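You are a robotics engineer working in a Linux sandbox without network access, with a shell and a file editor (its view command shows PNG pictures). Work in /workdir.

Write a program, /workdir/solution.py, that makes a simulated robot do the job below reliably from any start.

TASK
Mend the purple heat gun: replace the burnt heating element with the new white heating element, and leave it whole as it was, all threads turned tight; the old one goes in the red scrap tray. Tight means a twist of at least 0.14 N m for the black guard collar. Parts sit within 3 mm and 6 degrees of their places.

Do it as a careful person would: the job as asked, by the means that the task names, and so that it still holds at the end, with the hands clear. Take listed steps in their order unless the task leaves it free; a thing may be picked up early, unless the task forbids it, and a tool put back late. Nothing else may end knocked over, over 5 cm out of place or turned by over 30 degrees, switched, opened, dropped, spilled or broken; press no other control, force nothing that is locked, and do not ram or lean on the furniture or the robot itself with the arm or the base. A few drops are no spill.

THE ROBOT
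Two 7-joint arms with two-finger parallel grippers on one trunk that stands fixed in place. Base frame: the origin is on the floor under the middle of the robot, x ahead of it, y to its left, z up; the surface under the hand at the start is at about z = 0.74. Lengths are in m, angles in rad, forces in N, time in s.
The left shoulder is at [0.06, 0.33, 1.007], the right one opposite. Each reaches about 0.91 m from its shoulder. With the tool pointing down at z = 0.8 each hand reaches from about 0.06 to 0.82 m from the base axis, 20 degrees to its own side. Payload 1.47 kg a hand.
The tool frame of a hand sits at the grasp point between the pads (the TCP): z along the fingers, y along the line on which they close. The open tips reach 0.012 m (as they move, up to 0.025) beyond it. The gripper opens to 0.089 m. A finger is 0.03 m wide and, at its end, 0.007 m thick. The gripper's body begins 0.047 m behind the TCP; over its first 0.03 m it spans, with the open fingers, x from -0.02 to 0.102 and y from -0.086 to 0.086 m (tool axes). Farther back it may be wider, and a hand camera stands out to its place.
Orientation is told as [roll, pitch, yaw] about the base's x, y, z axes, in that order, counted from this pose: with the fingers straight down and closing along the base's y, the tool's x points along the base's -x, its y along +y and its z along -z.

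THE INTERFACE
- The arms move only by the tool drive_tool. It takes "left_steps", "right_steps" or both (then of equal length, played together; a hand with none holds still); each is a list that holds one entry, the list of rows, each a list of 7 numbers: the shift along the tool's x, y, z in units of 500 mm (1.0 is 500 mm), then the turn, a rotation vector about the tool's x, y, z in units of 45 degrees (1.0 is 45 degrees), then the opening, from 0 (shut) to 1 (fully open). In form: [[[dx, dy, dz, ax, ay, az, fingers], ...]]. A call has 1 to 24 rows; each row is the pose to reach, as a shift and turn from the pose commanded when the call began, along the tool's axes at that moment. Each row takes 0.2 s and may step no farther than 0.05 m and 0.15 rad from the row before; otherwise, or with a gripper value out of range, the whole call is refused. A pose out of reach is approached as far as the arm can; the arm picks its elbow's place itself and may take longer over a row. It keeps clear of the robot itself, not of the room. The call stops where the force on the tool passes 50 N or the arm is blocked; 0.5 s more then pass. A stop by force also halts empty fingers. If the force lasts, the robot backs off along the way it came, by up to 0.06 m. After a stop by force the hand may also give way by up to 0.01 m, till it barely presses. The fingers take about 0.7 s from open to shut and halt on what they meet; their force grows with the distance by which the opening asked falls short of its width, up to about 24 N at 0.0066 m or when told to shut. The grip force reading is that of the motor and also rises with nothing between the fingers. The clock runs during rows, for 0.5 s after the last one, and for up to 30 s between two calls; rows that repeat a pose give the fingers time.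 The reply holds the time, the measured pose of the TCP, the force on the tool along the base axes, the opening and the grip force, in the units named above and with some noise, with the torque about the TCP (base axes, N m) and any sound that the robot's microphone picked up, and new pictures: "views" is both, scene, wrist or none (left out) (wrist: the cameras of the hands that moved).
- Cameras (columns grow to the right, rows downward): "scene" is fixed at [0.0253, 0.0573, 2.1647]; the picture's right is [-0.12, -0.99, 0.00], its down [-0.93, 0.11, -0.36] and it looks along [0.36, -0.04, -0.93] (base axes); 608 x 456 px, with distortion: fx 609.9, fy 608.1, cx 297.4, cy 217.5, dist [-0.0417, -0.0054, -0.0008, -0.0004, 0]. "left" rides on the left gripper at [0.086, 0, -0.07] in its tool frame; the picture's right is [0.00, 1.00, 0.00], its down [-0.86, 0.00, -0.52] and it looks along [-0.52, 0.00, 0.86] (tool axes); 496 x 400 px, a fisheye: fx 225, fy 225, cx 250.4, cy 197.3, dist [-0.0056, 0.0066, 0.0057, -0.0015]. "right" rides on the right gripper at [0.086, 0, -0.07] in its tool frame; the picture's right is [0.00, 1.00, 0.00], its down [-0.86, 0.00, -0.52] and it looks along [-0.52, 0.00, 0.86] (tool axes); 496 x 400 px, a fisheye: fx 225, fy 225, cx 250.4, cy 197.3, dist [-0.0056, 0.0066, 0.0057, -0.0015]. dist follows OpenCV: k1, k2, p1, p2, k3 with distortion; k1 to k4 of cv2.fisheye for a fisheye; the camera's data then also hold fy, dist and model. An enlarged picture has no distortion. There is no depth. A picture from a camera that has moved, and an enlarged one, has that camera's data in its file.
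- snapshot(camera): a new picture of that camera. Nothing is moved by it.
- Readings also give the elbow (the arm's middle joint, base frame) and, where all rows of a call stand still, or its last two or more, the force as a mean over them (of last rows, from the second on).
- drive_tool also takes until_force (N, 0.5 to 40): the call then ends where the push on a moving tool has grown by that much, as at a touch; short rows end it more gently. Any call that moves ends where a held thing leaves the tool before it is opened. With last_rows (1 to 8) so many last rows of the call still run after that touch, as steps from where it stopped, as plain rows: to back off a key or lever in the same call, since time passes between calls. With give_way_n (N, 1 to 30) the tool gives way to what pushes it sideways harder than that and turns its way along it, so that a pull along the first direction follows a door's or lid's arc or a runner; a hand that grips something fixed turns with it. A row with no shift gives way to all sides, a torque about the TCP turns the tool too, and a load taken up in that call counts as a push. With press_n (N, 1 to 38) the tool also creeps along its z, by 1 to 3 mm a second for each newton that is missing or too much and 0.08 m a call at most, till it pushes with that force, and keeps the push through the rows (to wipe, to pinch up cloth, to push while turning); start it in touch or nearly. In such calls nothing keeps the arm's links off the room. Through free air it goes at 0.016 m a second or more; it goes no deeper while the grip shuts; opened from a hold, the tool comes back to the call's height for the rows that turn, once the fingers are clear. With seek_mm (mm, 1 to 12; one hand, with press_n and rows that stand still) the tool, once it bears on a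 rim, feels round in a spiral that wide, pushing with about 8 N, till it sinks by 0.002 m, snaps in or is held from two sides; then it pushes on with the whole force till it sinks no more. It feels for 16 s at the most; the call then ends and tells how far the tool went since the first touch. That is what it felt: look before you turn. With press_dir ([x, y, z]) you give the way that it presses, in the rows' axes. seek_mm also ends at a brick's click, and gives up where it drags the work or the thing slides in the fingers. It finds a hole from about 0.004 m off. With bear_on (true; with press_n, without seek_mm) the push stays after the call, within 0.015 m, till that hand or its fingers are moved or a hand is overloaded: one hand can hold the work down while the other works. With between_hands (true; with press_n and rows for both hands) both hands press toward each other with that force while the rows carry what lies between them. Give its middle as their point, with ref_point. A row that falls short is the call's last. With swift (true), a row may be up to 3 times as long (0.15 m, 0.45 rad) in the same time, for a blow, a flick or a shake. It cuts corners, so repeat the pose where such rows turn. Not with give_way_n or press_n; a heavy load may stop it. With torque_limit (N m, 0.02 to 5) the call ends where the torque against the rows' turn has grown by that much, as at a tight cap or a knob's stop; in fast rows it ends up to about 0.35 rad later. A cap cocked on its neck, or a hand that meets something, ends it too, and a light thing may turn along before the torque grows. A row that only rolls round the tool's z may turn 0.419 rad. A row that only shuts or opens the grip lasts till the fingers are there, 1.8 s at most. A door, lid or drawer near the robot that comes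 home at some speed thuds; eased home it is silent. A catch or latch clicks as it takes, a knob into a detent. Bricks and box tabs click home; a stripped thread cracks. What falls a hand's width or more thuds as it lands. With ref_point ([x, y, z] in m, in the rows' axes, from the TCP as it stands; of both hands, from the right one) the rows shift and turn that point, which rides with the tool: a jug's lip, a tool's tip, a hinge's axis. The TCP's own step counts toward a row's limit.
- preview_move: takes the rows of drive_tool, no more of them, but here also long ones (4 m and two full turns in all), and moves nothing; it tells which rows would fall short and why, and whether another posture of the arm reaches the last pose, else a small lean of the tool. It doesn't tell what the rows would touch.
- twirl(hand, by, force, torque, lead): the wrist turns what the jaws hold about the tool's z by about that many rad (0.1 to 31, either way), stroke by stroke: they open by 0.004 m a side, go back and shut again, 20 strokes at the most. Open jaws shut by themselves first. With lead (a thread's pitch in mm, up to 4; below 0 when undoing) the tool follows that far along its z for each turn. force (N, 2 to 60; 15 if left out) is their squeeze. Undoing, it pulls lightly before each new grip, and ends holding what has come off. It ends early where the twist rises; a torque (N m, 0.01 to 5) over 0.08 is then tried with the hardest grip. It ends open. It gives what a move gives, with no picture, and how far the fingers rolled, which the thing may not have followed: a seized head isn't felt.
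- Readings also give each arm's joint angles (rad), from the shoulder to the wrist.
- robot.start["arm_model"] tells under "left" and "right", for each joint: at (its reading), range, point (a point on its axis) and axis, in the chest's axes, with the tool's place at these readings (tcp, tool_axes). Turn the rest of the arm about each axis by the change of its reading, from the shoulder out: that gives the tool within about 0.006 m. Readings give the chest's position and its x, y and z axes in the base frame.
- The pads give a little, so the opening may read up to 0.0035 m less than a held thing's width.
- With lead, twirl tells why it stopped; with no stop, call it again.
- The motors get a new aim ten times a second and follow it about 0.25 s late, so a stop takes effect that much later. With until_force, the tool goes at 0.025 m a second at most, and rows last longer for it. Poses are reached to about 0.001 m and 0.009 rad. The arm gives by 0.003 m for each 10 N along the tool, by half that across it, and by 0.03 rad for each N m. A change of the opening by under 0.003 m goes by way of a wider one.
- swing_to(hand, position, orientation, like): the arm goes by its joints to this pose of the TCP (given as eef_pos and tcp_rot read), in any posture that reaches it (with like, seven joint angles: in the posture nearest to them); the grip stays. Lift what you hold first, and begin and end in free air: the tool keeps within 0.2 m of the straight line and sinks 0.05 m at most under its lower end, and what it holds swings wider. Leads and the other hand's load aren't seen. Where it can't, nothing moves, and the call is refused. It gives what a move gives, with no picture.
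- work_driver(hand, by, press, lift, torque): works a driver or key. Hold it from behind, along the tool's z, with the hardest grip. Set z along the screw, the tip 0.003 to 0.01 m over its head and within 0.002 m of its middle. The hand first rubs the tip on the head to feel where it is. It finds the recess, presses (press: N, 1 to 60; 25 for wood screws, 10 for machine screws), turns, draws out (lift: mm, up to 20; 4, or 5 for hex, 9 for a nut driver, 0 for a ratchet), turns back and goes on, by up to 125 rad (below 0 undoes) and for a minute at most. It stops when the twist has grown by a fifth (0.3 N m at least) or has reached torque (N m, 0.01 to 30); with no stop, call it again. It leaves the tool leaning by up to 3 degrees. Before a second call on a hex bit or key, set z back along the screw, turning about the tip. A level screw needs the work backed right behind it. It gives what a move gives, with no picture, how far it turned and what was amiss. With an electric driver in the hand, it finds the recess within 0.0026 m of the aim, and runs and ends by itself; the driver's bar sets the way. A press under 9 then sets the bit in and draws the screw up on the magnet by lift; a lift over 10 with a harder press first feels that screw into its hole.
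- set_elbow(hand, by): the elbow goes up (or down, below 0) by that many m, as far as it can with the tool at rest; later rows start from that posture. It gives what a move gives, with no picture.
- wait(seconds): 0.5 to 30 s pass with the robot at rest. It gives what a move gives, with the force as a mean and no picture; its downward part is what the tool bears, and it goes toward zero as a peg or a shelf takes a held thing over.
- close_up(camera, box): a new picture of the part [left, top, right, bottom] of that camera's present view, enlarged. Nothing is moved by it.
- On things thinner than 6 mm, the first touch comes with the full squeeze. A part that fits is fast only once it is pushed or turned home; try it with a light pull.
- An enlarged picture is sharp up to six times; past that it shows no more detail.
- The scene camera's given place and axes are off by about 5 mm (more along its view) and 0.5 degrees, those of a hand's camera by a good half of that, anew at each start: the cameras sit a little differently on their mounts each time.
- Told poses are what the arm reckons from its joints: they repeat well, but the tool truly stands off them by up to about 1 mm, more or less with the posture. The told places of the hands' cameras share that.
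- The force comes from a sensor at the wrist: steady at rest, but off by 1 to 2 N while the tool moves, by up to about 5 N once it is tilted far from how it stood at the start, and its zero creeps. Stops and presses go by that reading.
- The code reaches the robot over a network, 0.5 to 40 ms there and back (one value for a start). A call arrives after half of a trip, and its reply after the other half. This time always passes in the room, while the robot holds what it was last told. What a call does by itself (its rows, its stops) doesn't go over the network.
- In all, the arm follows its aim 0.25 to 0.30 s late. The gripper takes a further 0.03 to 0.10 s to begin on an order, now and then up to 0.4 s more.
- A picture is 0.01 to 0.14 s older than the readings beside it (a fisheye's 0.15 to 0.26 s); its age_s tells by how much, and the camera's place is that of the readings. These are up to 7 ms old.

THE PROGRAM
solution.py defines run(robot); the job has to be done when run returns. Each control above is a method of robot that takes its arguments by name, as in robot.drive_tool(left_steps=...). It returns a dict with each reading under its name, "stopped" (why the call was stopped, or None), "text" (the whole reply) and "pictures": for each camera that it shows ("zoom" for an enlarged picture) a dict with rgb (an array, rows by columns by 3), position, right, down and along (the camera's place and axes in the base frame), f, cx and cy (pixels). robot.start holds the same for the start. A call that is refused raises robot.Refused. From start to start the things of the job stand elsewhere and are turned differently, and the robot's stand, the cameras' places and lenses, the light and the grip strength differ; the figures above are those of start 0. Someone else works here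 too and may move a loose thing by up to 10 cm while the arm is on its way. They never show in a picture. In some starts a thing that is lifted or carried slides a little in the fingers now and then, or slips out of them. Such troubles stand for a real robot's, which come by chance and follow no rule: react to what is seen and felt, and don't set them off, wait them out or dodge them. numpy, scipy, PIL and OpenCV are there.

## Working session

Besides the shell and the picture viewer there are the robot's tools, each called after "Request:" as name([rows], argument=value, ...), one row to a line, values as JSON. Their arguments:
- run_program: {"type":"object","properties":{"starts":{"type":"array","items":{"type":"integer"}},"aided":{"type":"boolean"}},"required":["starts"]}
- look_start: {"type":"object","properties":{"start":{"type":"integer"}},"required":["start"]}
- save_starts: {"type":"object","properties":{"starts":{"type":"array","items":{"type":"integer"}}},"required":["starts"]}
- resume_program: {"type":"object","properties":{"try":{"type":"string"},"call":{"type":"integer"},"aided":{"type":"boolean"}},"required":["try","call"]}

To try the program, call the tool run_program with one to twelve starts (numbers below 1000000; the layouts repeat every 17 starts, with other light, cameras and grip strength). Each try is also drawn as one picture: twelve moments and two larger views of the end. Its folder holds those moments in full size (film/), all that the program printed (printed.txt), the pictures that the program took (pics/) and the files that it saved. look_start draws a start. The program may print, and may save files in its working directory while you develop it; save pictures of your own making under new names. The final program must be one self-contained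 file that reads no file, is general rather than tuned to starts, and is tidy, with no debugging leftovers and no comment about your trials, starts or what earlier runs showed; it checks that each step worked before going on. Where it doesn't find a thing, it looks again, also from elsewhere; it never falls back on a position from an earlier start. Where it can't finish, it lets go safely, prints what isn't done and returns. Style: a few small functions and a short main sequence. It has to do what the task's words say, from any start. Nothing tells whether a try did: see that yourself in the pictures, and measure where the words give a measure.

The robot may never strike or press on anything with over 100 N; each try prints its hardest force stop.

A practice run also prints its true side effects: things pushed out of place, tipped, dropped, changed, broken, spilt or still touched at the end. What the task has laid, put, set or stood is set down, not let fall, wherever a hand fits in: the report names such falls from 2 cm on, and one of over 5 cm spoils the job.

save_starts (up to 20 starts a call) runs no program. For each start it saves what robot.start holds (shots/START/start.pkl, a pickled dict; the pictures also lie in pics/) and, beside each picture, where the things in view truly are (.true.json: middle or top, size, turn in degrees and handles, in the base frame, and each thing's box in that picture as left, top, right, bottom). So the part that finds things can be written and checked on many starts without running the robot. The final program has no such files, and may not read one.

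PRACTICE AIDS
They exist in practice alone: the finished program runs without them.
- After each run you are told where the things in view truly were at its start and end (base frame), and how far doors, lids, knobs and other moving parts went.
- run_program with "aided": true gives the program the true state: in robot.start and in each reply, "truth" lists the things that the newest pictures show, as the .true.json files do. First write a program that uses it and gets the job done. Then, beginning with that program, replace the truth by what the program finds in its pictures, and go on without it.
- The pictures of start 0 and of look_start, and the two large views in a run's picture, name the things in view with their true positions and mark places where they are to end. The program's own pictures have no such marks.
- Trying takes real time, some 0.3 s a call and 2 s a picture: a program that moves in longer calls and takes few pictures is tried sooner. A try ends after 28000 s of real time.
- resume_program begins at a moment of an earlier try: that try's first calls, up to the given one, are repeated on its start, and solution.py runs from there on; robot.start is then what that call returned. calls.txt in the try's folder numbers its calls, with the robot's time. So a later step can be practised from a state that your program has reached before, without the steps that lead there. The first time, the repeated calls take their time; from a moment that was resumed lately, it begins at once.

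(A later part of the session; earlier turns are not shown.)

```bash
cd /workdir; ls; ls dev; cat dev/main.py
```

```text
__pycache__
dev
pics
runs
shots
solution.py
start0
a.png
aided.py
aided2.py
cal.pkl
debug.py
e1.py
e2.py
e3.py
e4.py
e5.py
f1.py
f10.py
f11.py
f12.py
f2.py
f3.py
f4.py
f5.py
f6.py
f7.py
f8.py
f9.py
final_v15.py
g1.py
g2.py
h1.py
h2.py
h3.py
h4.py
h5.py
h6.pk
h6.py
h7.py
h8.py
k2.py
kin.py
lib0.py
m0.png
m1.png
m1.py
m2.png
main.py
main_v1.py
main_v10.py
main_v11.py
main_v12.py
main_v13.py
main_v14.py
main_v15.py
main_v2.py
main_v3.py
main_v4.py
main_v5.py
main_v6.py
main_v7.py
main_v8.py
main_v9.py
mk.sh
mont.py
off.py
pecks.py
pm.py
re1.py
res.sh
s1.py
s2.py
s3.py
s4.py
s5.py
t1.py
t2.py
t3.py
t4.py
t5.py
t6.py
tv.py
util.py
vis.py
x_pull.py
x_pull2.py
x_pull3.py
x_sp.py
x_stop.py
x_tq.py
x_tw.py
"""Mends the purple heat gun: collar and tube off, elements swapped, tube and collar back on.

Parts are found by fitting their outlines to enlarged pictures of the hand cameras. A pose is a
centre and a frame, whose z is the part's axis and whose y runs through an element's two pins.
A hand's frame is that of its roll, pitch and yaw: upright with the fingers down. A part is stood
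up or laid down by taking it at one of the pitches OVER and UNDER and putting it at the other.
"""
import re
from collections import namedtuple
from contextlib import contextmanager, nullcontext
from dataclasses import dataclass

import cv2
import numpy as np
from scipy.spatial.transform import Rotation

UP = np.array([0.0, 0.0, 1.0])
TOOL_AXES = np.diag([-1.0, 1.0, -1.0])
UPRIGHT = np.eye(3)
LYING = Rotation.from_euler('y', -90, degrees=True).as_matrix()
OVER, UNDER = np.radians([55, -35])     # pitches with the camera over and under the fingers
ROLL = 0.28                             # how far a hand may lean sideways over a lying part
FULL_OPENING = 0.0888
TABLE = 0.74
SOCKET_TOP = TABLE + 0.130
CLEAR = TABLE + 0.272                   # at this height even a part that has slid clears the gun
REACH = 0.668                           # how far from its shoulder a hand gets at that height
HIGH = TABLE + 0.36                     # a hand at this height may swing freely
BARREL = 0.061                          # the width of the gun's body
THREAD = 0.006                          # how far the collar is screwed down
CELL = 0.002
GRID = np.mgrid[0.1:0.9:CELL, -0.7:0.7:CELL, :1][..., 0].transpose(1, 2, 0)

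Pose = namedtuple('Pose', 'centre frame')
Grip = namedtuple('Grip', 'merit hand pos angles')


class Trouble(Exception):
    """A step did not work out."""


def heading(angle):
    return np.array([np.cos(angle), np.sin(angle), 0.0])


def bearing(vector):
    return np.arctan2(vector[1], vector[0])


def wrap(angle, middle=0.0):
    return (angle - middle + np.pi) % (2 * np.pi) - np.pi + middle


def slope(rise, run):
    """The angle of a line, whichever way round it is taken."""
    return wrap(2 * np.arctan2(rise, run)) / 2


def frame_of(angles):
    return Rotation.from_euler('xyz', angles).as_matrix()


def at_height(point, z):
    return np.array([point[0], point[1], z])


def apart(a, b):
    return np.linalg.norm((a - b)[:2])


def alike(angles, others, within):
    return abs(wrap(np.subtract(angles, others))).max() < within


def with_axis(frame, axis):
    """The frame, turned the shortest way till its z lies along an axis."""
    return Rotation.align_vectors([axis], [frame[:, 2]])[0].as_matrix() @ frame


def stance(frame):
    """1 for an upright part, 0 for a lying one and -1 for one that is upside down."""
    return int(np.sign(frame[2, 2]) * (abs(frame[2, 2]) > 0.7))


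# ---------------------------------------------------------------- the parts

def arc(radius, height, start=-2.0, end=2.0, count=40, y=0.0, face=0):
    """Points of a circle round the axis (mm), in quarter turns from the side facing the camera.
    With face 1 or -1 they show only from above or from below."""
    return [(y, radius, height, start + (k + 0.5) / count * (end - start), 0, face)
            for k in range(count)]


def flanks(radius, low, high, count, y=0.0):
    """Points of a cylinder's two contour lines (mm)."""
    return [(y, radius, h, side, 1, 0) for side in (-1, 1) for h in np.linspace(low, high, count)]


def pin(y):
    return (flanks(1.75, -28.5, -22.5, 5, y) + arc(1.75, -19.3, -0.7, 0.7, 5, y, -1)
            + arc(0.6, -30.5, -0.6, 0.6, 6, y, 1) + arc(0.7, -30.5, 1.4, 2.6, 6, y, -1))


def outline(*pieces):
    return np.array(sum(pieces, [])) * [1e-3, 1e-3, 1e-3, 1, 1, 1]


ELEMENT_EDGES = outline(
    *[arc(13, 4 * ring + h, -0.65, 0.65, 6) for ring in range(8) for h in (-7.25, -6.05)],
    pin(-6.5), pin(6.5), flanks(13, -18.5, 27, 12),
    arc(13, -19.3, -0.9, 0.9, 12), arc(13, -19.3, 1.1, 2.9, 8, face=-1),
    arc(11.4, 30.8, -0.9, 0.9, 10), arc(11.4, 30.8, 1.1, 2.9, 12, face=1))
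TUBE_EDGES = outline(
    arc(15, 33, count=48, face=1), arc(16.5, 33, -1, 1, 16), arc(16.5, 33, 1, 3, 16, face=1),
    flanks(16.5, -12, 28, 8), arc(20.5, -31, -1, 1, 12),
    arc(20.5, -33, 1, 3, 16, face=-1), arc(15, -33, count=24, face=-1))
COLLAR_EDGES = outline(
    arc(26.6, -15, -0.9, 0.9, 24), arc(25.5, -3.5, -0.8, 0.8, 10), flanks(26.1, -13, 9, 5),
    arc(25.9, 10.8, 0.9, 1.5, 8, face=1), arc(25.9, 10.8, -1.5, -0.9, 8, face=1),
    arc(22, 15, -1, 1, 8), arc(22, 15, 1.5, 2.5, 10, face=1),
    arc(16.9, 15, -1, 1, 24, face=1), arc(16.9, 15, 1, 3, 8, face=1),
    arc(26.6, -15, 1, 3, 24, face=-1), arc(21, -15, count=24, face=-1))
SOCKET_EDGES = outline(
    arc(14.3, 0, count=48), arc(14.2, -3, -0.9, 0.9, 20), arc(20.6, -3.8, 1, 3, 24),
    arc(2, 0, count=16, y=-6.5), arc(2, 0, count=16, y=6.5))


@dataclass(eq=False)
class Part:
    """A round part: its looks, its measures, and where it was last known to be."""
    name: str
    edges: np.ndarray
    width: float
    length: float
    seat: float                 # height of its centre in the whole gun
    hold: float = 0.0           # it is held so far above its centre
    pinned: bool = False
    rub: float = 0.0            # how widely it may be rubbed round to find its way in
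    least: float = 0.9          # the least score of a true fit
    cover: float = 0.0          # the least share of its outline that shows when it is searched for
    blur: float = 0.15          # how far its edges are from true circles (mm)
    shades: tuple = (0, 9)      # its brightness as a share of the table's
    pose: Pose = None
    lost: bool = False
    balked: bool = False        # whether the last try to grip it failed

    def resting(self, point, frame):
        """The part's pose when it rests on a point, turned as a frame is."""
        x, y, z = frame[:, 2]
        return Pose(point + (abs(z) * self.length + np.hypot(x, y) * self.width) / 2 * UP, frame)

    def on_table(self, point, reach, way):
        """The guess and the span for the part in a stance, within a reach (mm) of a point."""
        point = at_height(point, TABLE + 0.002)
        if way:
            return self.resting(point, np.diag([1, way, way])), [reach, reach, 4, 0, 0, 0]
        spin = 95 if self.pinned and reach < 20 else 0
        return self.resting(point, LYING), [4, reach, reach, 185, 5, spin]


# ---------------------------------------------------------------- seeing

def project(picture, points):
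    v = (points - picture['position']) @ picture['axes'].T
    if picture.get('model') == 'fisheye':
        radius = np.hypot(v[..., 0], v[..., 1]) + 1e-9
        gain = np.arctan2(radius, v[..., 2]) / radius
    else:
        gain = 1 / np.maximum(v[..., 2], 1e-3)
    return picture['f'] * gain[..., None] * v[..., :2] + [picture['cx'], picture['cy']]


def sample(image, pixels):
    return cv2.remap(image, pixels.astype(np.float32), None, cv2.INTER_LINEAR)


def edge_field(picture, blur):
    """Cosine and sine of twice the direction of the edges, weighted by their local prominence."""
    image = cv2.GaussianBlur(picture['rgb'].astype(np.float32), (0, 0), 0.9)
    gradient = cv2.Scharr(image, -1, 1, 0) + 1j * cv2.Scharr(image, -1, 0, 1)
    twice, power = -(gradient ** 2).sum(2), (abs(gradient) ** 2).sum(2)
    around = cv2.GaussianBlur(power, (0, 0), 1.3 * blur + 1.5) + 6 * np.median(power) + 1
    weight = picture.get('mask', 1) / around
    return cv2.GaussianBlur(np.dstack([twice.real, twice.imag]), (0, 0), blur) * weight[..., None]


def background(picture):
    """The table's colour in a wide picture."""
    return np.percentile(picture['rgb'], 80, axis=(0, 1))


def masked(picture, part, table_colour):
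    """The picture with a mask that keeps only what is grey and about as bright as the part."""
    shade = cv2.GaussianBlur(picture['rgb'].astype(np.float32), (0, 0), 1) / table_colour
    low, high = shade.min(2), shade.max(2)
    mask = (low > 0.75 * high - 0.02) & (low >= part.shades[0]) & (high < part.shades[1])
    spread = cv2.erode if part.shades[0] else cv2.dilate
    return dict(picture, mask=spread(mask.astype(np.uint8), np.ones((7, 7), np.uint8)))


def drawn(picture, edges, centres, frames):
    """Where an outline's points show for each pose, their directions, and which of them show."""
    y, radius, height, quarters, lengthwise, face = edges.T
    eye = np.einsum('nji,nj->in', frames, picture['position'] - centres)[..., None]
    graze = np.arccos(np.minimum(1, radius / np.hypot(eye[0], eye[1] - y)))
    angle = np.arctan2(eye[1] - y, eye[0]) + quarters * np.where(lengthwise, graze, np.pi / 2)
    cos, sin = np.cos(angle), np.sin(angle)
    points = np.stack([radius * cos, y + radius * sin, height + 0 * cos], -1)
    along = np.stack([(lengthwise - 1) * sin, (1 - lengthwise) * cos, lengthwise + 0 * cos], -1)
    here, next_to = (project(picture, centres[:, None] + p @ frames.transpose(0, 2, 1))
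                     for p in (points, points + 1e-4 * along))
    step = next_to - here
    shows = face * (eye[2] - height) >= 0.2 * abs(face) * np.hypot(eye[0], eye[1])
    return here, np.arctan2(step[..., 1], step[..., 0]), shows


def agreement(picture, field, edges, centres, frames, cap=np.inf):
    pixels, direction, shows = drawn(picture, edges, centres, frames)
    found = sample(field, pixels)
    agrees = found[..., 0] * np.cos(2 * direction) + found[..., 1] * np.sin(2 * direction)
    return (np.minimum(agrees, cap) * shows).sum(1) / shows.sum(1)


def trust(picture, part, centres, frames):
    """Below 1 for an element seen nearly end-on, as its rings then all fit on any one edge."""
    eye = picture['position'] - centres
    sine = np.linalg.norm(np.cross(eye, frames[..., 2]), axis=1) / np.linalg.norm(eye, axis=1)
    return np.minimum(1, sine / 0.38) if part.pinned else 1


def fit(picture, part, guess, span, mesh=2.5, starts=3):
    """Likely poses of a part, as (score, pose), refined from the best of a grid. Span is how far
    it may be from the guess along the guess's x, y, z (mm) and round them (degrees)."""
    unit = np.array([1e-3] * 3 + [np.pi / 180] * 3)
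    span, step = span * unit, np.array([mesh] * 3 + [3 * mesh] * 2 + [30]) * unit
    pixels_per_mm = picture['f'] / np.linalg.norm(guess.centre - picture['position']) / 1000
    fields = [edge_field(picture, max(0.7, blur * pixels_per_mm))
              for blur in np.geomspace(0.4 * mesh, part.blur, 4)]

    def poses(q):
        return (guess.centre + q[:, :3] @ guess.frame.T,
                guess.frame @ Rotation.from_euler('XYZ', q[:, 3:]).as_matrix())

    def scores(q, field, edges):
        tried = poses(q)
        return agreement(picture, field, edges, *tried) * trust(picture, part, *tried)

    def ranked(q, field, edges):
        batches = np.array_split(q, len(q) // 2000 + 1)
        return q[np.argsort(-np.concatenate([scores(b, field, edges) for b in batches]))]

    ticks = [np.arange(-(s // d), s // d + 1) * d for s, d in zip(span, step)]
    grid = ranked(np.stack(np.meshgrid(*ticks), -1).reshape(-1, 6), fields[0], part.edges[::5])
    random, found = np.random.default_rng(0), []
    while len(grid) and len(found) < starts:
        q, spread = grid[0], np.diag(np.minimum(span, step)) ** 2
        grid = grid[(abs(grid - q) > np.maximum(1.5 * step, span / 6)).any(1)]
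        for level in range(16):
            tries = np.clip(random.multivariate_normal(q, spread, 300), -span, span)
            best = ranked(tries, fields[level // 4], part.edges)[:30]
            q, spread = best.mean(0), 0.3 * spread + 1.2 * np.cov(best.T)
        centres, frames = poses(q[None])
        found.append((scores(q[None], fields[-1], part.edges)[0], Pose(centres[0], frames[0])))
    return found


def best_fits(picture, part, guesses, **options):
    found = [item for guess in guesses for item in fit(picture, part, *guess, **options)]
    return sorted(found, key=lambda item: -item[0])


def is_plausible(picture, part, centre, frame, table_colour):
    """Whether an element shows white if it is the new one and dark if it is the burnt one, and
    whether another part's fit rests on most of its outline rather than on one strong edge."""
    if part.pinned:
        spots = centre + np.mgrid[-5:6, -5:6, :1][..., 0].transpose(1, 2, 0) / 1000
        shade = np.median(sample(picture['rgb'], project(picture, spots)) / table_colour)
        return (shade > 0.62) == (part.shades[1] > 1)
    field = edge_field(picture, 0.7)
    return agreement(picture, field, part.edges, centre[None], frame[None], cap=1)[0] > part.cover


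def is_purple(red, green, blue):
    return (blue > 1.35 * green + 5) & (red > 1.1 * green)


def is_red(red, green, blue):
    return (red > 2.2 * green + 10) & (red > 2.2 * blue + 10) & (green < 1.35 * blue + 5)


def is_vivid(*channels):
    return np.min(channels, 0) < 0.76 * np.max(channels, 0) - 8


def cells(picture, coloured, z):
    """Which cells of the GRID show in a colour, seen on the plane at height z."""
    colours = sample(cv2.GaussianBlur(picture['rgb'], (0, 0), 1), project(picture, GRID + z * UP))
    return coloured(*colours.astype(float).transpose(2, 0, 1))


def patch(picture, coloured, z):
    """Area and middle of the largest patch of a colour, seen on the plane at height z."""
    mask = cells(picture, coloured, z)
    count, labels = cv2.connectedComponents(cv2.dilate(mask.astype(np.uint8), None, iterations=4))
    if count < 2:
        return 0.0, None
    inside = GRID[(labels == np.bincount(labels[mask]).argmax()) & mask]
    middle = cv2.minAreaRect(inside[:, :2].astype(np.float32))[0]
    return len(inside) * CELL ** 2, at_height(middle, z)


def low_things(picture, table_colour):
    """The coloured things that stand on the table, as thin posts (x, y, radius, top)."""
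    picture, top = dict(picture, rgb=picture['rgb'] * 160.0 / table_colour), TABLE + 0.018
    covered = cells(picture, is_vivid, TABLE + 0.002) & cells(picture, is_vivid, top - 0.002)
    return [(x, y, CELL / 2, top) for x, y, _ in GRID[covered]]


# ---------------------------------------------------------------- one hand

def clearance(pos, angles, opening, posts):
    """How far a gripper, taken as spheres (x, y, z, radius), keeps off upright posts."""
< truncated lines 416-903 >
...lour)
                    return True
        return False

    def confirm(self, hand, part):
        """Takes a close look at a part, and returns whether it is still where it was."""
        if self.on_gun(part):
            return hand.see(part, (part.pose, [6, 6, 8, 6, 6, 0]))
        guess = part.on_table(part.pose.centre, 16, stance(part.pose.frame))
        return hand.see(part, guess, starts=8)

    def user(self, part):
        return self.right if part.pinned else self.fitter

    def loose(self):
        return [part for part in self.parts if part.pose and not self.on_gun(part)]

    def room(self, part, pos, angles, opening=None):
        """How far the fingers, opened round a part, and the hand keep off all else."""
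        posts = [(*self.gun[:2], 0.035, self.tube.seat + 0.035),
                 (*self.tray[:2], 0.07, TABLE + 0.035)]
        posts += [(*point[:2], 0.035, SOCKET_TOP) for point in self.along_gun()]
        posts += [(*other.pose.centre[:2], 0.03, 2 * other.pose.centre[2] - TABLE)
                  for other in self.loose() if other is not part]
        return min(0.02, clearance(pos, angles, opening or 1.4 * part.width, posts + self.clutter))

    def ways_to_take(self, part):
        """Hands, their angles and the places along a part to take it at, the handiest first.
        A part that lies ready before the gun is taken so that it can be stood up."""
        centre, (_, pins, axis), way = part.pose.centre, part.pose.frame.T, stance(part.pose.frame)
        hand = self.user(part)
        if apart(centre, hand.shoulder) > 0.62 and not self.on_gun(part):
            hand = self.nearest(centre)
        if way < 0 or way and part.pinned:
            return [(hand, [0, UNDER, yaw], way * part.hold)
                    for yaw in (0, -0.6, 0.6, 1.2 * hand.sign)]
        if way:
            return [(hand, [0, 0, yaw], part.hold)
                    for yaw in hand.yaw_at(centre, np.arange(0.6, 3.1, 0.6))]
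        yaw = bearing(axis)
        roll = rolled(part, pins @ frame_of([0, 0, yaw]))
        ways = [(hand, angles, hold)
                for lean in sorted((0, ROLL, -ROLL), key=lambda lean: abs(lean - roll))
                for angles in ([lean, 0, yaw], [-lean, 0, yaw + np.pi])
                for hold in np.linspace(part.hold, -0.008, 4)]
        if (axis[1] < -0.92 and not roll and centre[0] < self.gun[0] - 0.08 and centre[1] > -0.2
                and apart(centre, self.right.shoulder) < 0.62):
            ways.insert(0, (self.right, [0, OVER, yaw], part.hold))
        return ways

    def best_grip(self, part):
        """The grip with the most room, or on the gun the squarest, that has not failed yet."""
        grips, axis = [], part.pose.frame[:, 2]
        for rank, (hand, angles, hold) in enumerate(self.ways_to_take(part)):
            _, across, back = frame_of(angles).T
            pos = part.pose.centre + hold * axis + 0.017 * back
            pos[2] = max(pos[2], TABLE + 0.028 + 0.013 * abs(angles[0]))
            merit = -abs(across @ axis) / 20 if self.on_gun(part) else self.room(part, pos, angles)
            if angles[1] == OVER:
                merit += 0.03 if merit > 0.006 else -0.03
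            merit += 0.003 * (apart(pos, hand.pos) < 0.03 and alike(angles, hand.angles, 0.3))
            merit -= 0.06 * sum(apart(pos, grip.pos) < 0.015 and alike(angles, grip.angles, 0.2)
                                for grip in self.failed)
            grips.append(Grip(merit - 0.0003 * rank, hand, pos, angles))
        return max(grips, key=lambda grip: grip.merit)

    def close_in(self, part):
        """Looks at a part from just above, grips it if it still lies so, and tells if it did."""
        _, hand, pos, angles = grip = self.best_grip(part)
        hand.fingers(1.4 * part.width)
        try:
            hand.travel(pos + 0.05 * UP, angles)
            part.lost = not self.confirm(hand, part)
            grip = self.best_grip(part)
            if part.lost or grip.hand is not hand or not alike(grip.angles, angles, 0.7):
                return False
            hand.settle(grip.pos + 0.04 * UP, grip.angles)
            load = hand.load
            hand.grasp(part, grip.pos)
        except Trouble:
            self.failed.append(grip)
            part.lost = part.balked = True
            raise
        if self.on_gun(part):
            hand.draw_off(load)
        return True

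    def pull_clear(self, part):
        """Takes a lying part by its ends, and draws it out from beside what hems it in."""
        pos, opening = at_height(part.pose.centre, TABLE + 0.026), part.length + 0.014
        hand = self.use(self.nearest(pos))
        yaws = bearing(part.pose.frame[:, 2]) + np.array([0.5, -0.5]) * np.pi

        def merit(way):
            out, angles = way
            return (self.room(part, pos + 0.009 * out, angles, opening)
                    + self.room(part, pos + 0.04 * out, angles, 0.001) - 0.001 * out[0])

        out, angles = max(((heading(a), [0, 0, b]) for a in yaws for b in yaws), key=merit)
        part.lost = True
        hand.fingers(opening)
        hand.travel(pos + 0.009 * out + 0.05 * UP, angles)
        hand.lower(pos + 0.009 * out)
        hand.fingers(0)
        hand.go(pos + 0.05 * out + 0.001 * UP, step=0.005, until_force=5)
        hand.fingers(opening)
        self.search(part)

    def pick(self, part):
        """Takes a part from wherever it has got to, and returns the hand that holds it."""
        if part is self.collar and self.on_gun(part) and part.pose.centre[2] < part.seat + 0.01:
            return self.unscrew()
        balked, part.balked = part.balked, False
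        if balked and not stance(part.pose.frame):
            self.pull_clear(part)
        for _ in range(5):
            hand = self.use(self.best_grip(part).hand)
            with self.gun_held() if part.pinned and self.on_gun(part) else nullcontext():
                taken = self.close_in(part)
            if taken:
                return self.use(hand)
            if part.lost:
                self.search(part)
        raise Trouble(f'the {part.name} does not stay put')

    @contextmanager
    def gun_held(self):
        """The left hand holds the gun down by its barrel, as the socket's catch could lift it."""
        hand, angles = self.use(self.left), [0, -0.9, -np.pi / 2]
        back = frame_of(angles)[:, 2]
        pos = at_height(self.gun, TABLE + 0.08) + 0.017 * back
        hand.fingers(FULL_OPENING)
        hand.travel(pos + 0.06 * back, angles)
        try:
            hand.lower(pos, angles)
            hand.fingers(0)
            if abs(hand.opening - BARREL) > 0.008:
                raise Trouble('the gun is not between the fingers')
            yield
        finally:
            hand.fingers(FULL_OPENING)
            hand.go(pos + 0.16 * back, step=0.015)

    def onto_collar(self, hand, z):
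        """Sets the open fingers round the collar, square to the thread."""
        hand.fingers(self.collar.width + 0.018)
        angles = [0, 0, hand.yaw_at(self.gun)]
        hand.settle(at_height(self.gun, min(hand.pos[2], SOCKET_TOP + 0.09)), angles)
        hand.lower(at_height(self.gun, z + 0.0205), angles)

    def unscrew(self):
        hand, collar = self.sight(self.tube), self.collar
        self.onto_collar(hand, collar.pose.centre[2])
        if 'come off' not in hand.twirl(by=-20, force=24, torque=1.0, lead=-3):
            raise lose(collar, 'does not come off')
        collar.pose = Pose(hand.pos - 0.021 * UP, hand.frame)
        hand.take_up(collar)
        return hand

    def put_aside(self, hand):
        """Puts the held part down before the gun, where it and the others are best taken again.
        The tube would roll far if it fell, so its way is kept short and off the table's edge."""
        part, (x, y, _) = hand.part, self.gun
        stand = [x - 0.1, y + 0.09, 0] if part is self.tube else [x - 0.17, y + 0.21, 0]

        def merit(spot):
            pos, angles = hand.resting_pose(spot)
            part.pose = part.resting(spot, frame_of(angles) @ hand.hold.frame)
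            crowd = min(0.11, *(apart(spot, other) for other in self.others(part) + self.blocked))
            far = apart(spot, hand.shoulder) > 0.65 or apart(spot, self.user(part).shoulder) > 0.61
            liked = stand if stance(part.pose.frame) else [x - 0.17, -0.12, 0]
            grips = [self.best_grip(other) for other in self.loose()]
            return (sum(grip.merit + 0.05 * (grip.angles[1] == OVER) for grip in grips) + crowd
                    + 2 * self.room(part, pos, angles) - 0.01 * apart(spot, liked) - far)

        spot = max((np.array([row, side, TABLE]) for row in {x - 0.17, stand[0]}
                    for side in np.arange(-0.27, 0.34, 0.03)), key=merit)
        self.blocked.append(spot)
        hand.set_down(spot, by_eye=len(self.blocked) < 3)
        self.blocked.clear()

    def fetch(self, part):
        """Gets a part into the hand that is to use it, the right way round."""
        for _ in range(8):
            hand = self.pick(part)
            upness = hand.hold.frame[2, 2]
            usable = part is self.old or (0.3 < upness < 0.94 if part.pinned else upness > 0.94)
            if hand is self.user(part) and usable:
                return hand
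            self.put_aside(hand)
        raise Trouble(f'the {part.name} does not come to lie handy')

    def look_for_tray(self, hand, angles):
        for _ in range(3):
            before = self.tray
            beside = before + 0.17 * frame_of(angles)[:, 2] - [0.14, 0, 0]
            hand.travel(at_height(beside, CLEAR), angles)
            self.tray = self.find_colour('tray', is_red, TABLE + 0.02)
            if apart(before, self.tray) < 0.025:
                return

    def free_hands(self):
        """Puts down what is still held, and lifts both hands clear."""
        for hand in self.hands:
            if hand.part:
                self.put_aside(hand)
            elif hand.pos[2] < CLEAR - 0.005:
                hand.fingers(max(hand.opening + 0.008, 0.04))
            hand.rise()

    def recover(self):
        self.free_hands()
        for part in self.parts:
            if part.lost:
                self.search(part)


# ---------------------------------------------------------------- the steps

def survey(bench):
    bench.tray = bench.find_colour('tray', is_red, TABLE + 0.02)
    bench.find_nozzle()
    for hand in sorted(bench.hands, key=lambda hand: hand is bench.fitter):
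        bench.calibrate(hand)
    for part in (bench.collar, bench.tube, bench.old):
        part.pose = bench.seated(part)


def lay_out(bench, part):
    if part.pose is None:
        bench.search(part)
    for _ in range(3):
        if bench.best_grip(part).angles[1] != OVER:
            bench.put_aside(bench.pick(part))


def take_off(bench, part):
    if bench.on_gun(part):
        bench.put_aside(bench.pick(part))


def scrap(bench, part):
    hand = bench.fetch(part)
    angles = hand.resting_pose(bench.tray)[1]
    bench.look_for_tray(hand, angles)
    hand.set_down(at_height(bench.tray, TABLE + 0.004))
    seen = bench.confirm(hand, part)
    bench.look_for_tray(hand, angles)
    if not seen or apart(part.pose.centre, bench.tray) > 0.04:
        raise lose(part, 'is not in the tray')


def plug_in(bench, part):
    hand, socket = bench.fetch(part), bench.socket
    hand.go(hand.pos + 0.03 * UP, step=0.006)
    hand.measure_hold()
    pins = frame_of([0, UNDER, 0]) @ hand.hold.frame[:, 1]
    yaw = slope(pins[0], pins[1])
    hand.travel(at_height(bench.gun + 0.015 * heading(yaw), SOCKET_TOP + 0.1), [0, UNDER, yaw])
    if not hand.see(socket, (bench.seated(socket), [8, 8, 3, 0, 0, 35])):
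        raise Trouble('the socket does not show')
    way_round = np.sign(socket.pose.frame[:, 1] @ part.pose.frame[:, 1])
    goal = Pose(socket.pose.centre + (part.seat - socket.seat) * UP,
                socket.pose.frame * [way_round, way_round, 1])
    hand.measure_hold()
    hand.lower(hand.pose_for(goal)[0] + 0.03 * UP)
    hand.insert(goal, 0.011)
    hand.touch(0.01, 10)
    if hand.latched():
        hand.release(0.02)
        hand.go(hand.pos + 0.05 * hand.frame[:, 2], step=0.015, rest=0)
    if not hand.latched():
        raise Trouble(f'the {part.name} has not snapped home')


def put_on(bench, part, onto, above=0.0):
    """Fetches the tube or the collar and lowers it over what is seated on the gun."""
    if not bench.on_gun(part):
        bench.sight(onto)
    hand = bench.fetch(part)
    bench.over_gun()
    hand.insert(Pose(bench.seated(part, above).centre, with_axis(part.pose.frame, UP)), 0.06)
    hand.release(0.018)
    return hand


def refit_tube(bench):
    if not bench.fitter.latched():
        take_off(bench, bench.tube)
        plug_in(bench, bench.new)
    put_on(bench, bench.tube, bench.new)
    if not bench.sight(bench.tube).latched():
        raise Trouble('the element has come loose')


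def refit_collar(bench):
    collar = bench.collar
    if not bench.fitter.latched():
        take_off(bench, collar)
        refit_tube(bench)
    hand = put_on(bench, collar, bench.tube, THREAD)
    bench.onto_collar(hand, collar.seat + THREAD)
    before = hand.pos[2]
    stopped = hand.twirl(by=20, force=20, torque=0.3, lead=3)
    gap = THREAD - (before - hand.pos[2])
    hand.fingers(collar.width + 0.02)
    if bench.sight(bench.tube).see(collar, (bench.seated(collar), [1, 1, 9, 0, 0, 0])):
        gap = collar.pose.centre[2] - collar.seat
    if 'twist' not in stopped or gap > 0.003:
        raise lose(collar, 'is not screwed home')
    if not hand.latched():
        raise Trouble('the element has come loose')


def attempt(errors, *actions):
    """Tries some actions in turn until they all work, and returns whether they did."""
    for _ in range(8):
        try:
            for action in actions:
                action()
            return True
        except errors as trouble:
            print('Trouble:', trouble)
    return False


def plan(bench):
    return [
        ('find the heat gun and the tray', lambda: survey(bench)),
        ('lay out the white element', lambda: lay_out(bench, bench.new)),
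        ('unscrew the collar', lambda: take_off(bench, bench.collar)),
        ('take off the tube', lambda: take_off(bench, bench.tube)),
        ('put the burnt element in the tray', lambda: scrap(bench, bench.old)),
        ('plug in the white element', lambda: plug_in(bench, bench.new)),
        ('put the tube back', lambda: refit_tube(bench)),
        ('screw the collar on tight', lambda: refit_collar(bench)),
    ]


def run(robot):
    bench, errors = Bench(robot), (Trouble, robot.Refused)
    steps = plan(bench)
    while steps and attempt(errors, bench.recover, steps[0][1]):
        steps.pop(0)
    if steps:
        print('Not done:', '; '.join(name for name, _ in steps))
    attempt(errors, bench.free_hands, bench.left.home, bench.right.home)
```

```bash
cd /workdir; sed -n 310,620p dev/main.py
```

```text
def low_things(picture, table_colour):
    """The coloured things that stand on the table, as thin posts (x, y, radius, top)."""
    picture, top = dict(picture, rgb=picture['rgb'] * 160.0 / table_colour), TABLE + 0.018
    covered = cells(picture, is_vivid, TABLE + 0.002) & cells(picture, is_vivid, top - 0.002)
    return [(x, y, CELL / 2, top) for x, y, _ in GRID[covered]]


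# ---------------------------------------------------------------- one hand

def clearance(pos, angles, opening, posts):
    """How far a gripper, taken as spheres (x, y, z, radius), keeps off upright posts."""
    finger = [(x, 0.004, -0.018, 0.004) for x in (-0.011, -0.004, 0.004, 0.011)]
    finger += [(0, 0.003, 0.002, 0.012), (0, 0.012, 0.024, 0.016), (0, 0.02, 0.055, 0.024)]
    spheres = [(x, side * (opening / 2 + y), z, r) for x, y, z, r in finger for side in (-1, 1)]
    spheres += [(0, y, z, 0.04) for y in (-0.02, 0.02) for z in (0.085, 0.13, 0.175)]
    spheres, posts = np.array(spheres + [(-0.08, 0, 0.08, 0.035)]), np.array(posts)
    centres = (pos + spheres[:, :3] @ frame_of(angles).T)[:, None]
    beside = np.linalg.norm(centres[..., :2] - posts[:, :2], axis=2) - posts[:, 2]
    return (np.maximum(beside, centres[..., 2] - posts[:, 3]) - spheres[:, 3:]).min()


class Hand:
    """An arm with its gripper and its camera."""

    def __init__(self, robot, side, sounds):
        self.robot, self.side = robot, side
        self.sounds = sounds        # the snaps and pops of the socket that were heard so far
        self.sign = 1 if side == 'left' else -1
        self.shoulder = np.array([0.06, 0.33 * self.sign, 1.007])
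        self.part = None            # what it holds
        self.hold = None            # the pose of that in the hand's frame
        self.spins = []             # how that seemed to be turned round its axis at each look
        self.picture = None         # the last one in which it looked for a part
        self.camera_error = np.zeros(6)
        self.note(robot.wait(seconds=0.5))
        self.grip = self.opening
        self.mount = self.snapshot()
        self.mount['position'] = (self.mount['position'] - self.pos) @ self.frame
        self.mount['axes'] = self.mount['axes'] @ self.frame

    def note(self, reply):
        """Takes in a reply, checks the hold, and returns why the call was stopped."""
        self.pos, self.angles, self.joints = (
            np.array(reply[f'{self.side}_{key}'], float)
            for key in ('eef_pos', 'tcp_rot', 'joint angles'))
        self.opening = reply[f'{self.side}_opening']
        self.angles[2] = wrap(self.angles[2], self.yaw_at(self.pos, self.joints[6] + np.pi))
        self.frame = frame_of(self.angles)
        self.load = -reply[f'{self.side}_contact_force'][2]
        self.sounds += re.findall(r'\b(?:snap|pop)\b', reply['text'])
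        if self.part:
            self.part.pose = Pose(self.pos + self.frame @ self.hold.centre,
                                  self.frame @ self.hold.frame)
            if self.opening < self.part.width - 0.006:
                part, self.part = self.part, None
                raise lose(part, 'slipped out of the fingers')
        return reply['stopped'] or ''

    def latched(self):
        return self.sounds[-1:] == ['snap']

    def yaw_at(self, point, turned=0.6):
        """The yaw at a point, turned so far from where the camera is toward the shoulder."""
        return bearing(point - self.shoulder) + self.sign * turned

    def unwound(self, yaw, point):
        """The yaw, counted so that the last joint gets there without passing its stop."""
        if abs(wrap(yaw - self.angles[2])) < 0.3:
            return wrap(yaw, self.angles[2])
        return wrap(yaw, self.yaw_at(point, np.pi - 0.35))

    def drawn_in(self, point, reach, z):
        """The point at height z, drawn in to within a reach of the shoulder."""
        share = min(1, reach / apart(point, self.shoulder))
        return at_height(self.shoulder + share * (point - self.shoulder), z)

    def drive(self, poses, **options):
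        """Goes through poses (position, angles), and returns whether until_force ended that."""
        rows = [self.row(*pose) for pose in poses]
        stopped = self.note(self.robot.drive_tool(**{f'{self.side}_steps': [rows]}, **options))
        if stopped and 'until_force' not in options:
            raise Trouble(f'the {self.side} hand was stopped: {stopped}')
        return bool(stopped)

    def go(self, pos=None, angles=None, step=0.03, rest=1, **options):
        """Moves in a straight line, and returns whether until_force ended the move."""
        pos = self.pos if pos is None else pos
        angles = np.array(self.angles if angles is None else angles, float)
        angles[2] = self.unwound(angles[2], pos)
        for _ in range(5):
            shift, turn = pos - self.pos, angles - self.angles
            count = int(max(np.linalg.norm(shift) / step, np.linalg.norm(turn) / 0.12)) + 1
            shares = np.minimum(1, np.arange(1, count + rest + 1) / count)[:24]
            poses = [(self.pos + share * shift, self.angles + share * turn) for share in shares]
            if self.drive(poses, **options):
                return True
            if count + rest <= 24:
                break
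        short = np.linalg.norm(pos - self.pos) > 0.006 or abs(angles - self.angles).max() > 0.06
        if short and rest:
            raise Trouble(f'the {self.side} hand does not reach {pos.round(3)}')
        return False

    def row(self, pos, angles):
        shift = (pos - self.pos) @ self.frame @ TOOL_AXES
        turn = Rotation.from_matrix(self.frame.T @ frame_of(angles)).as_rotvec() @ TOOL_AXES
        return [*map(float, shift / 0.5), *map(float, turn / (np.pi / 4)),
                float(min(1, self.grip / FULL_OPENING))]

    def settle(self, pos, angles):
        for _ in range(3):
            self.go(pos, angles, step=0.015)
            if apart(pos, self.pos) < 0.0004:
                break

    def touch(self, depth, force=2.5):
        """Sinks slowly, and returns whether it met something."""
        return self.go(self.pos - depth * UP, step=0.002, rest=0, until_force=force)

    def lower(self, pos, angles=None):
        """Comes down gently through what should be free air."""
        if self.go(pos, angles, step=0.01, until_force=7):
            raise Trouble(f'something is in the way of the {self.side} hand')

    def rise(self):
        if self.pos[2] < CLEAR - 0.005:
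            self.go(at_height(self.pos, min(CLEAR, self.pos[2] + 0.03)), step=0.006, rest=0)
            self.go(self.drawn_in(self.pos, REACH, CLEAR), rest=0,
                    step=0.012 if self.pos[2] > SOCKET_TOP else 0.03)

    def swing(self, pos, yaw):
        """Swings by the joints to high over a point, which also sets the elbow straight. Where
        the arm finds no way for that, it goes there in a straight line."""
        self.go(self.drawn_in(self.pos, 0.45, HIGH), step=0.045, rest=0)
        ahead, pos = self.yaw_at(pos, 0), self.drawn_in(pos, 0.45, HIGH)
        like = np.array([-self.sign * ahead, 0, 0, 1.7, 0, 1.5,
                         wrap(self.sign * (yaw - ahead) - np.pi, -0.35)])
        try:
            self.note(self.robot.swing_to(hand=self.side, position=pos.tolist(),
                                          orientation=[0, 0, float(wrap(yaw))], like=like.tolist()))
        except self.robot.Refused:
            self.go(pos, [0, 0, yaw], step=0.04, rest=0)

    def travel(self, pos, angles):
        """Goes up, across and down to a pose."""
        if apart(pos, self.pos) > 0.01 or not alike(angles, self.angles, 0.2):
            self.rise()
            turn = abs(self.unwound(angles[2], pos) - self.angles[2])
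            if turn > 1.8 or abs(self.joints[2]) > 0.7 or apart(pos, self.pos) > 0.46:
                self.swing(pos, angles[2])
            self.go(self.drawn_in(pos, REACH, max(CLEAR, pos[2])), angles, step=0.04)
        if np.linalg.norm(pos - self.pos) > 0.003:
            self.lower(pos, angles)

    def home(self):
        spot = np.array([0.32, 0.42 * self.sign, HIGH])
        if np.linalg.norm(self.pos - spot) > 0.02:
            self.rise()
            self.swing(spot, self.yaw_at(spot))

    def fingers(self, opening):
        self.grip = opening
        self.go()

    def take_up(self, part):
        """Counts a part as held, if the fingers are as wide as it is."""
        if abs(self.opening - part.width) > 0.004:
            raise lose(part, 'is not between the fingers')
        self.part, self.grip = part, 0
        self.hold = Pose((part.pose.centre - self.pos) @ self.frame, self.frame.T @ part.pose.frame)

    def grasp(self, part, pos):
        self.lower(pos)
        self.fingers(0)
        self.take_up(part)
        self.spins = []

    def draw_off(self, load):
        """Lifts the held part off the gun, and checks by the load that it has come free."""
        part, pos = self.part, self.pos
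        self.go(pos + 0.016 * UP, step=0.004, rest=2)
        if self.load > load + 3:
            self.go(pos, step=0.003)
            self.release(0.018)
            raise Trouble(f'the {part.name} sticks in the gun')

    def release(self, gap):
        part, self.part = self.part, None
        self.fingers(part.width + gap)

    def twirl(self, **how):
        stopped = self.note(self.robot.twirl(hand=self.side, **how))
        self.grip = self.opening
        return stopped

    def corrected(self, picture):
        """The picture, with the camera's place put right."""
        shift, turn = self.camera_error.reshape(2, 3) @ self.frame.T
        axes = [picture[key] for key in ('right', 'down', 'along')]
        return dict(picture, position=picture['position'] + shift,
                    axes=Rotation.from_rotvec(turn).apply(axes))

    def snapshot(self):
        return self.corrected(self.robot.snapshot(camera=self.side)['pictures'][self.side])

    def close_up(self, point, radius):
        point = (point - self.pos) @ self.frame
        half = max(42, self.mount['f'] * radius / np.linalg.norm(point - self.mount['position']))
        size = np.array(self.mount['rgb'].shape[1::-1])
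        half = min(half, size.min() / 2)
        middle = np.clip(project(self.mount, point), half, size - half)
        box = [int(edge) for edge in (*(middle - half), *(middle + half))]
        return self.corrected(self.robot.close_up(camera=self.side, box=box)['pictures']['zoom'])

    def see(self, part, *guesses, table_colour=None, **options):
        """Looks for a part about guesses (pose and span), and returns whether it is there.
        A held part's spin is taken to be as before where its pins don't tell it."""
        pose, span = guesses[0]
        self.picture = picture = self.close_up(pose.centre, 0.038 + np.median(span[:3]) / 1000)
        if table_colour is not None:
            picture = masked(picture, part, table_colour)
        held, fits = part is self.part, best_fits(picture, part, guesses, **options)
        score, (centre, frame) = max(fits, key=lambda found: found[0] + 0.12 * (
            held and np.linalg.norm(found[1].centre - part.pose.centre) < 0.004))
        if score < part.least * (0.9 if held else 1):
            return False
        if 'mask' in picture and not is_plausible(picture, part, centre, frame, table_colour):
            return False
        eye = picture['position'] - centre
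        hidden = eye @ frame[:, 2] > 0.45 * np.linalg.norm(eye)
        if part.pose and (hidden and part.pinned or held and not span[5]):
            frame = with_axis(part.pose.frame, frame[:, 2])
        part.pose, part.lost = Pose(centre, frame), False
        return True

    def measure_hold(self):
        """Looks how far the part has slid and swung in the fingers, and tells if it shows."""
        part, between_pads = self.part, self.hold.frame[:, 2] * [1, 0, 1]
        sunk = Pose(part.pose.centre - 0.014 * UP, with_axis(self.frame, self.frame @ between_pads))
        seen = (self.see(part, (sunk, [32, 3, 28, 3, 60, 0]), (part.pose, [4, 4, 4, 4, 4, 0]),
                         mesh=3.5, starts=8)
                and self.see(part, (part.pose, [4, 4, 6, 6, 6, 35 * part.pinned]), starts=4))
        if seen:
            self.take_up(part)
            self.steady_spin()
        return seen

    def steady_spin(self):
        """A part can't spin in the fingers, so the median of all looks at its spin is taken."""
        self.spins.append(slope(*self.hold.frame[1, :2]))
        error = np.median(wrap(2 * (self.spins[-1] - np.array(self.spins)))) / 2
        self.hold = Pose(self.hold.centre, self.hold.frame @ frame_of([0, 0, -error]))

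    def pose_for(self, goal):
        """The hand's position and angles that bring the held part to a pose."""
        frame = goal.frame @ self.hold.frame.T
        return goal.centre - frame @ self.hold.centre, Rotation.from_matrix(frame).as_euler('xyz')

    def resting_pose(self, point):
        """The hand's position and angles that put the held part on a point: a tube or collar
        upright if it can be, else lying with its lower end to the left and any pins level."""
        _, pins, axis = self.hold.frame.T
        lean = np.arctan2(axis[0], axis[2])
        pitch = min(1.1, wrap(np.pi - 2 * lean, 2.0) / 2)
        if -0.9 < lean < 0.75 and not self.part.pinned:
            angles = [0, -lean, 0.2 * self.sign]
        elif pitch < 0.3:
            angles = [-rolled(self.part, pins), pitch, -np.pi / 2 * np.sign(axis[0])]
        else:
            angles = [0, pitch, np.pi / 2 * self.sign]
        frame = frame_of(angles)
        centre = self.part.resting(point, frame @ self.hold.frame).centre
        return centre - frame @ self.hold.centre, angles

    def set_down(self, point, by_eye=True):
        """Puts the held part down on a point by touch, and lets go without rolling it."""
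        part = self.part
        self.travel(*self.resting_pose(point + 0.065 * UP))
        seen = by_eye and self.measure_hold()
        pos, angles = self.resting_pose(point)
        if seen:
            move = self.lower if alike(angles, self.angles, 0.8) else self.travel
            move(pos + 0.02 * UP, angles)
        if not self.touch(self.pos[2] - TABLE) or seen and self.pos[2] > pos[2] + 0.01:
            raise Trouble(f'the {part.name} finds no level ground')
        lying = not stance(part.pose.frame)
        self.release(0.0035 if lying else 0.018)
        self.go(rest=4 * lying)
        self.go(self.pos + 0.016 * UP, step=0.003, rest=0)
        self.go(self.pos + 0.04 * UP)
        part.lost = not seen

    def rub(self):
        """Rubs the held part round a small spiral under a light push, and tells if it sank."""
        start, angles, radius = self.pos, self.angles, self.part.rub
        spiral = [start + radius * s * heading(14 * s) for s in np.sqrt(np.arange(1, 25) / 24)]
        for points in np.split(np.array(spiral), 4):
            self.drive([(at_height(point, self.pos[2]), angles) for point in points],
                       press_n=3, press_dir=(-UP @ self.frame @ TOOL_AXES).tolist())
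            if self.pos[2] < start[2] - 0.0015:
                return True
        self.go(at_height(start, self.pos[2]), angles)
        return False

    def sink(self, z):
        """Feels its way down to a height, and returns whether it got there."""
        slack = 0.006 if self.part.pinned else 0.002
        for _ in range(4):
            self.touch(self.pos[2] - z + 0.004, 3.5)
```

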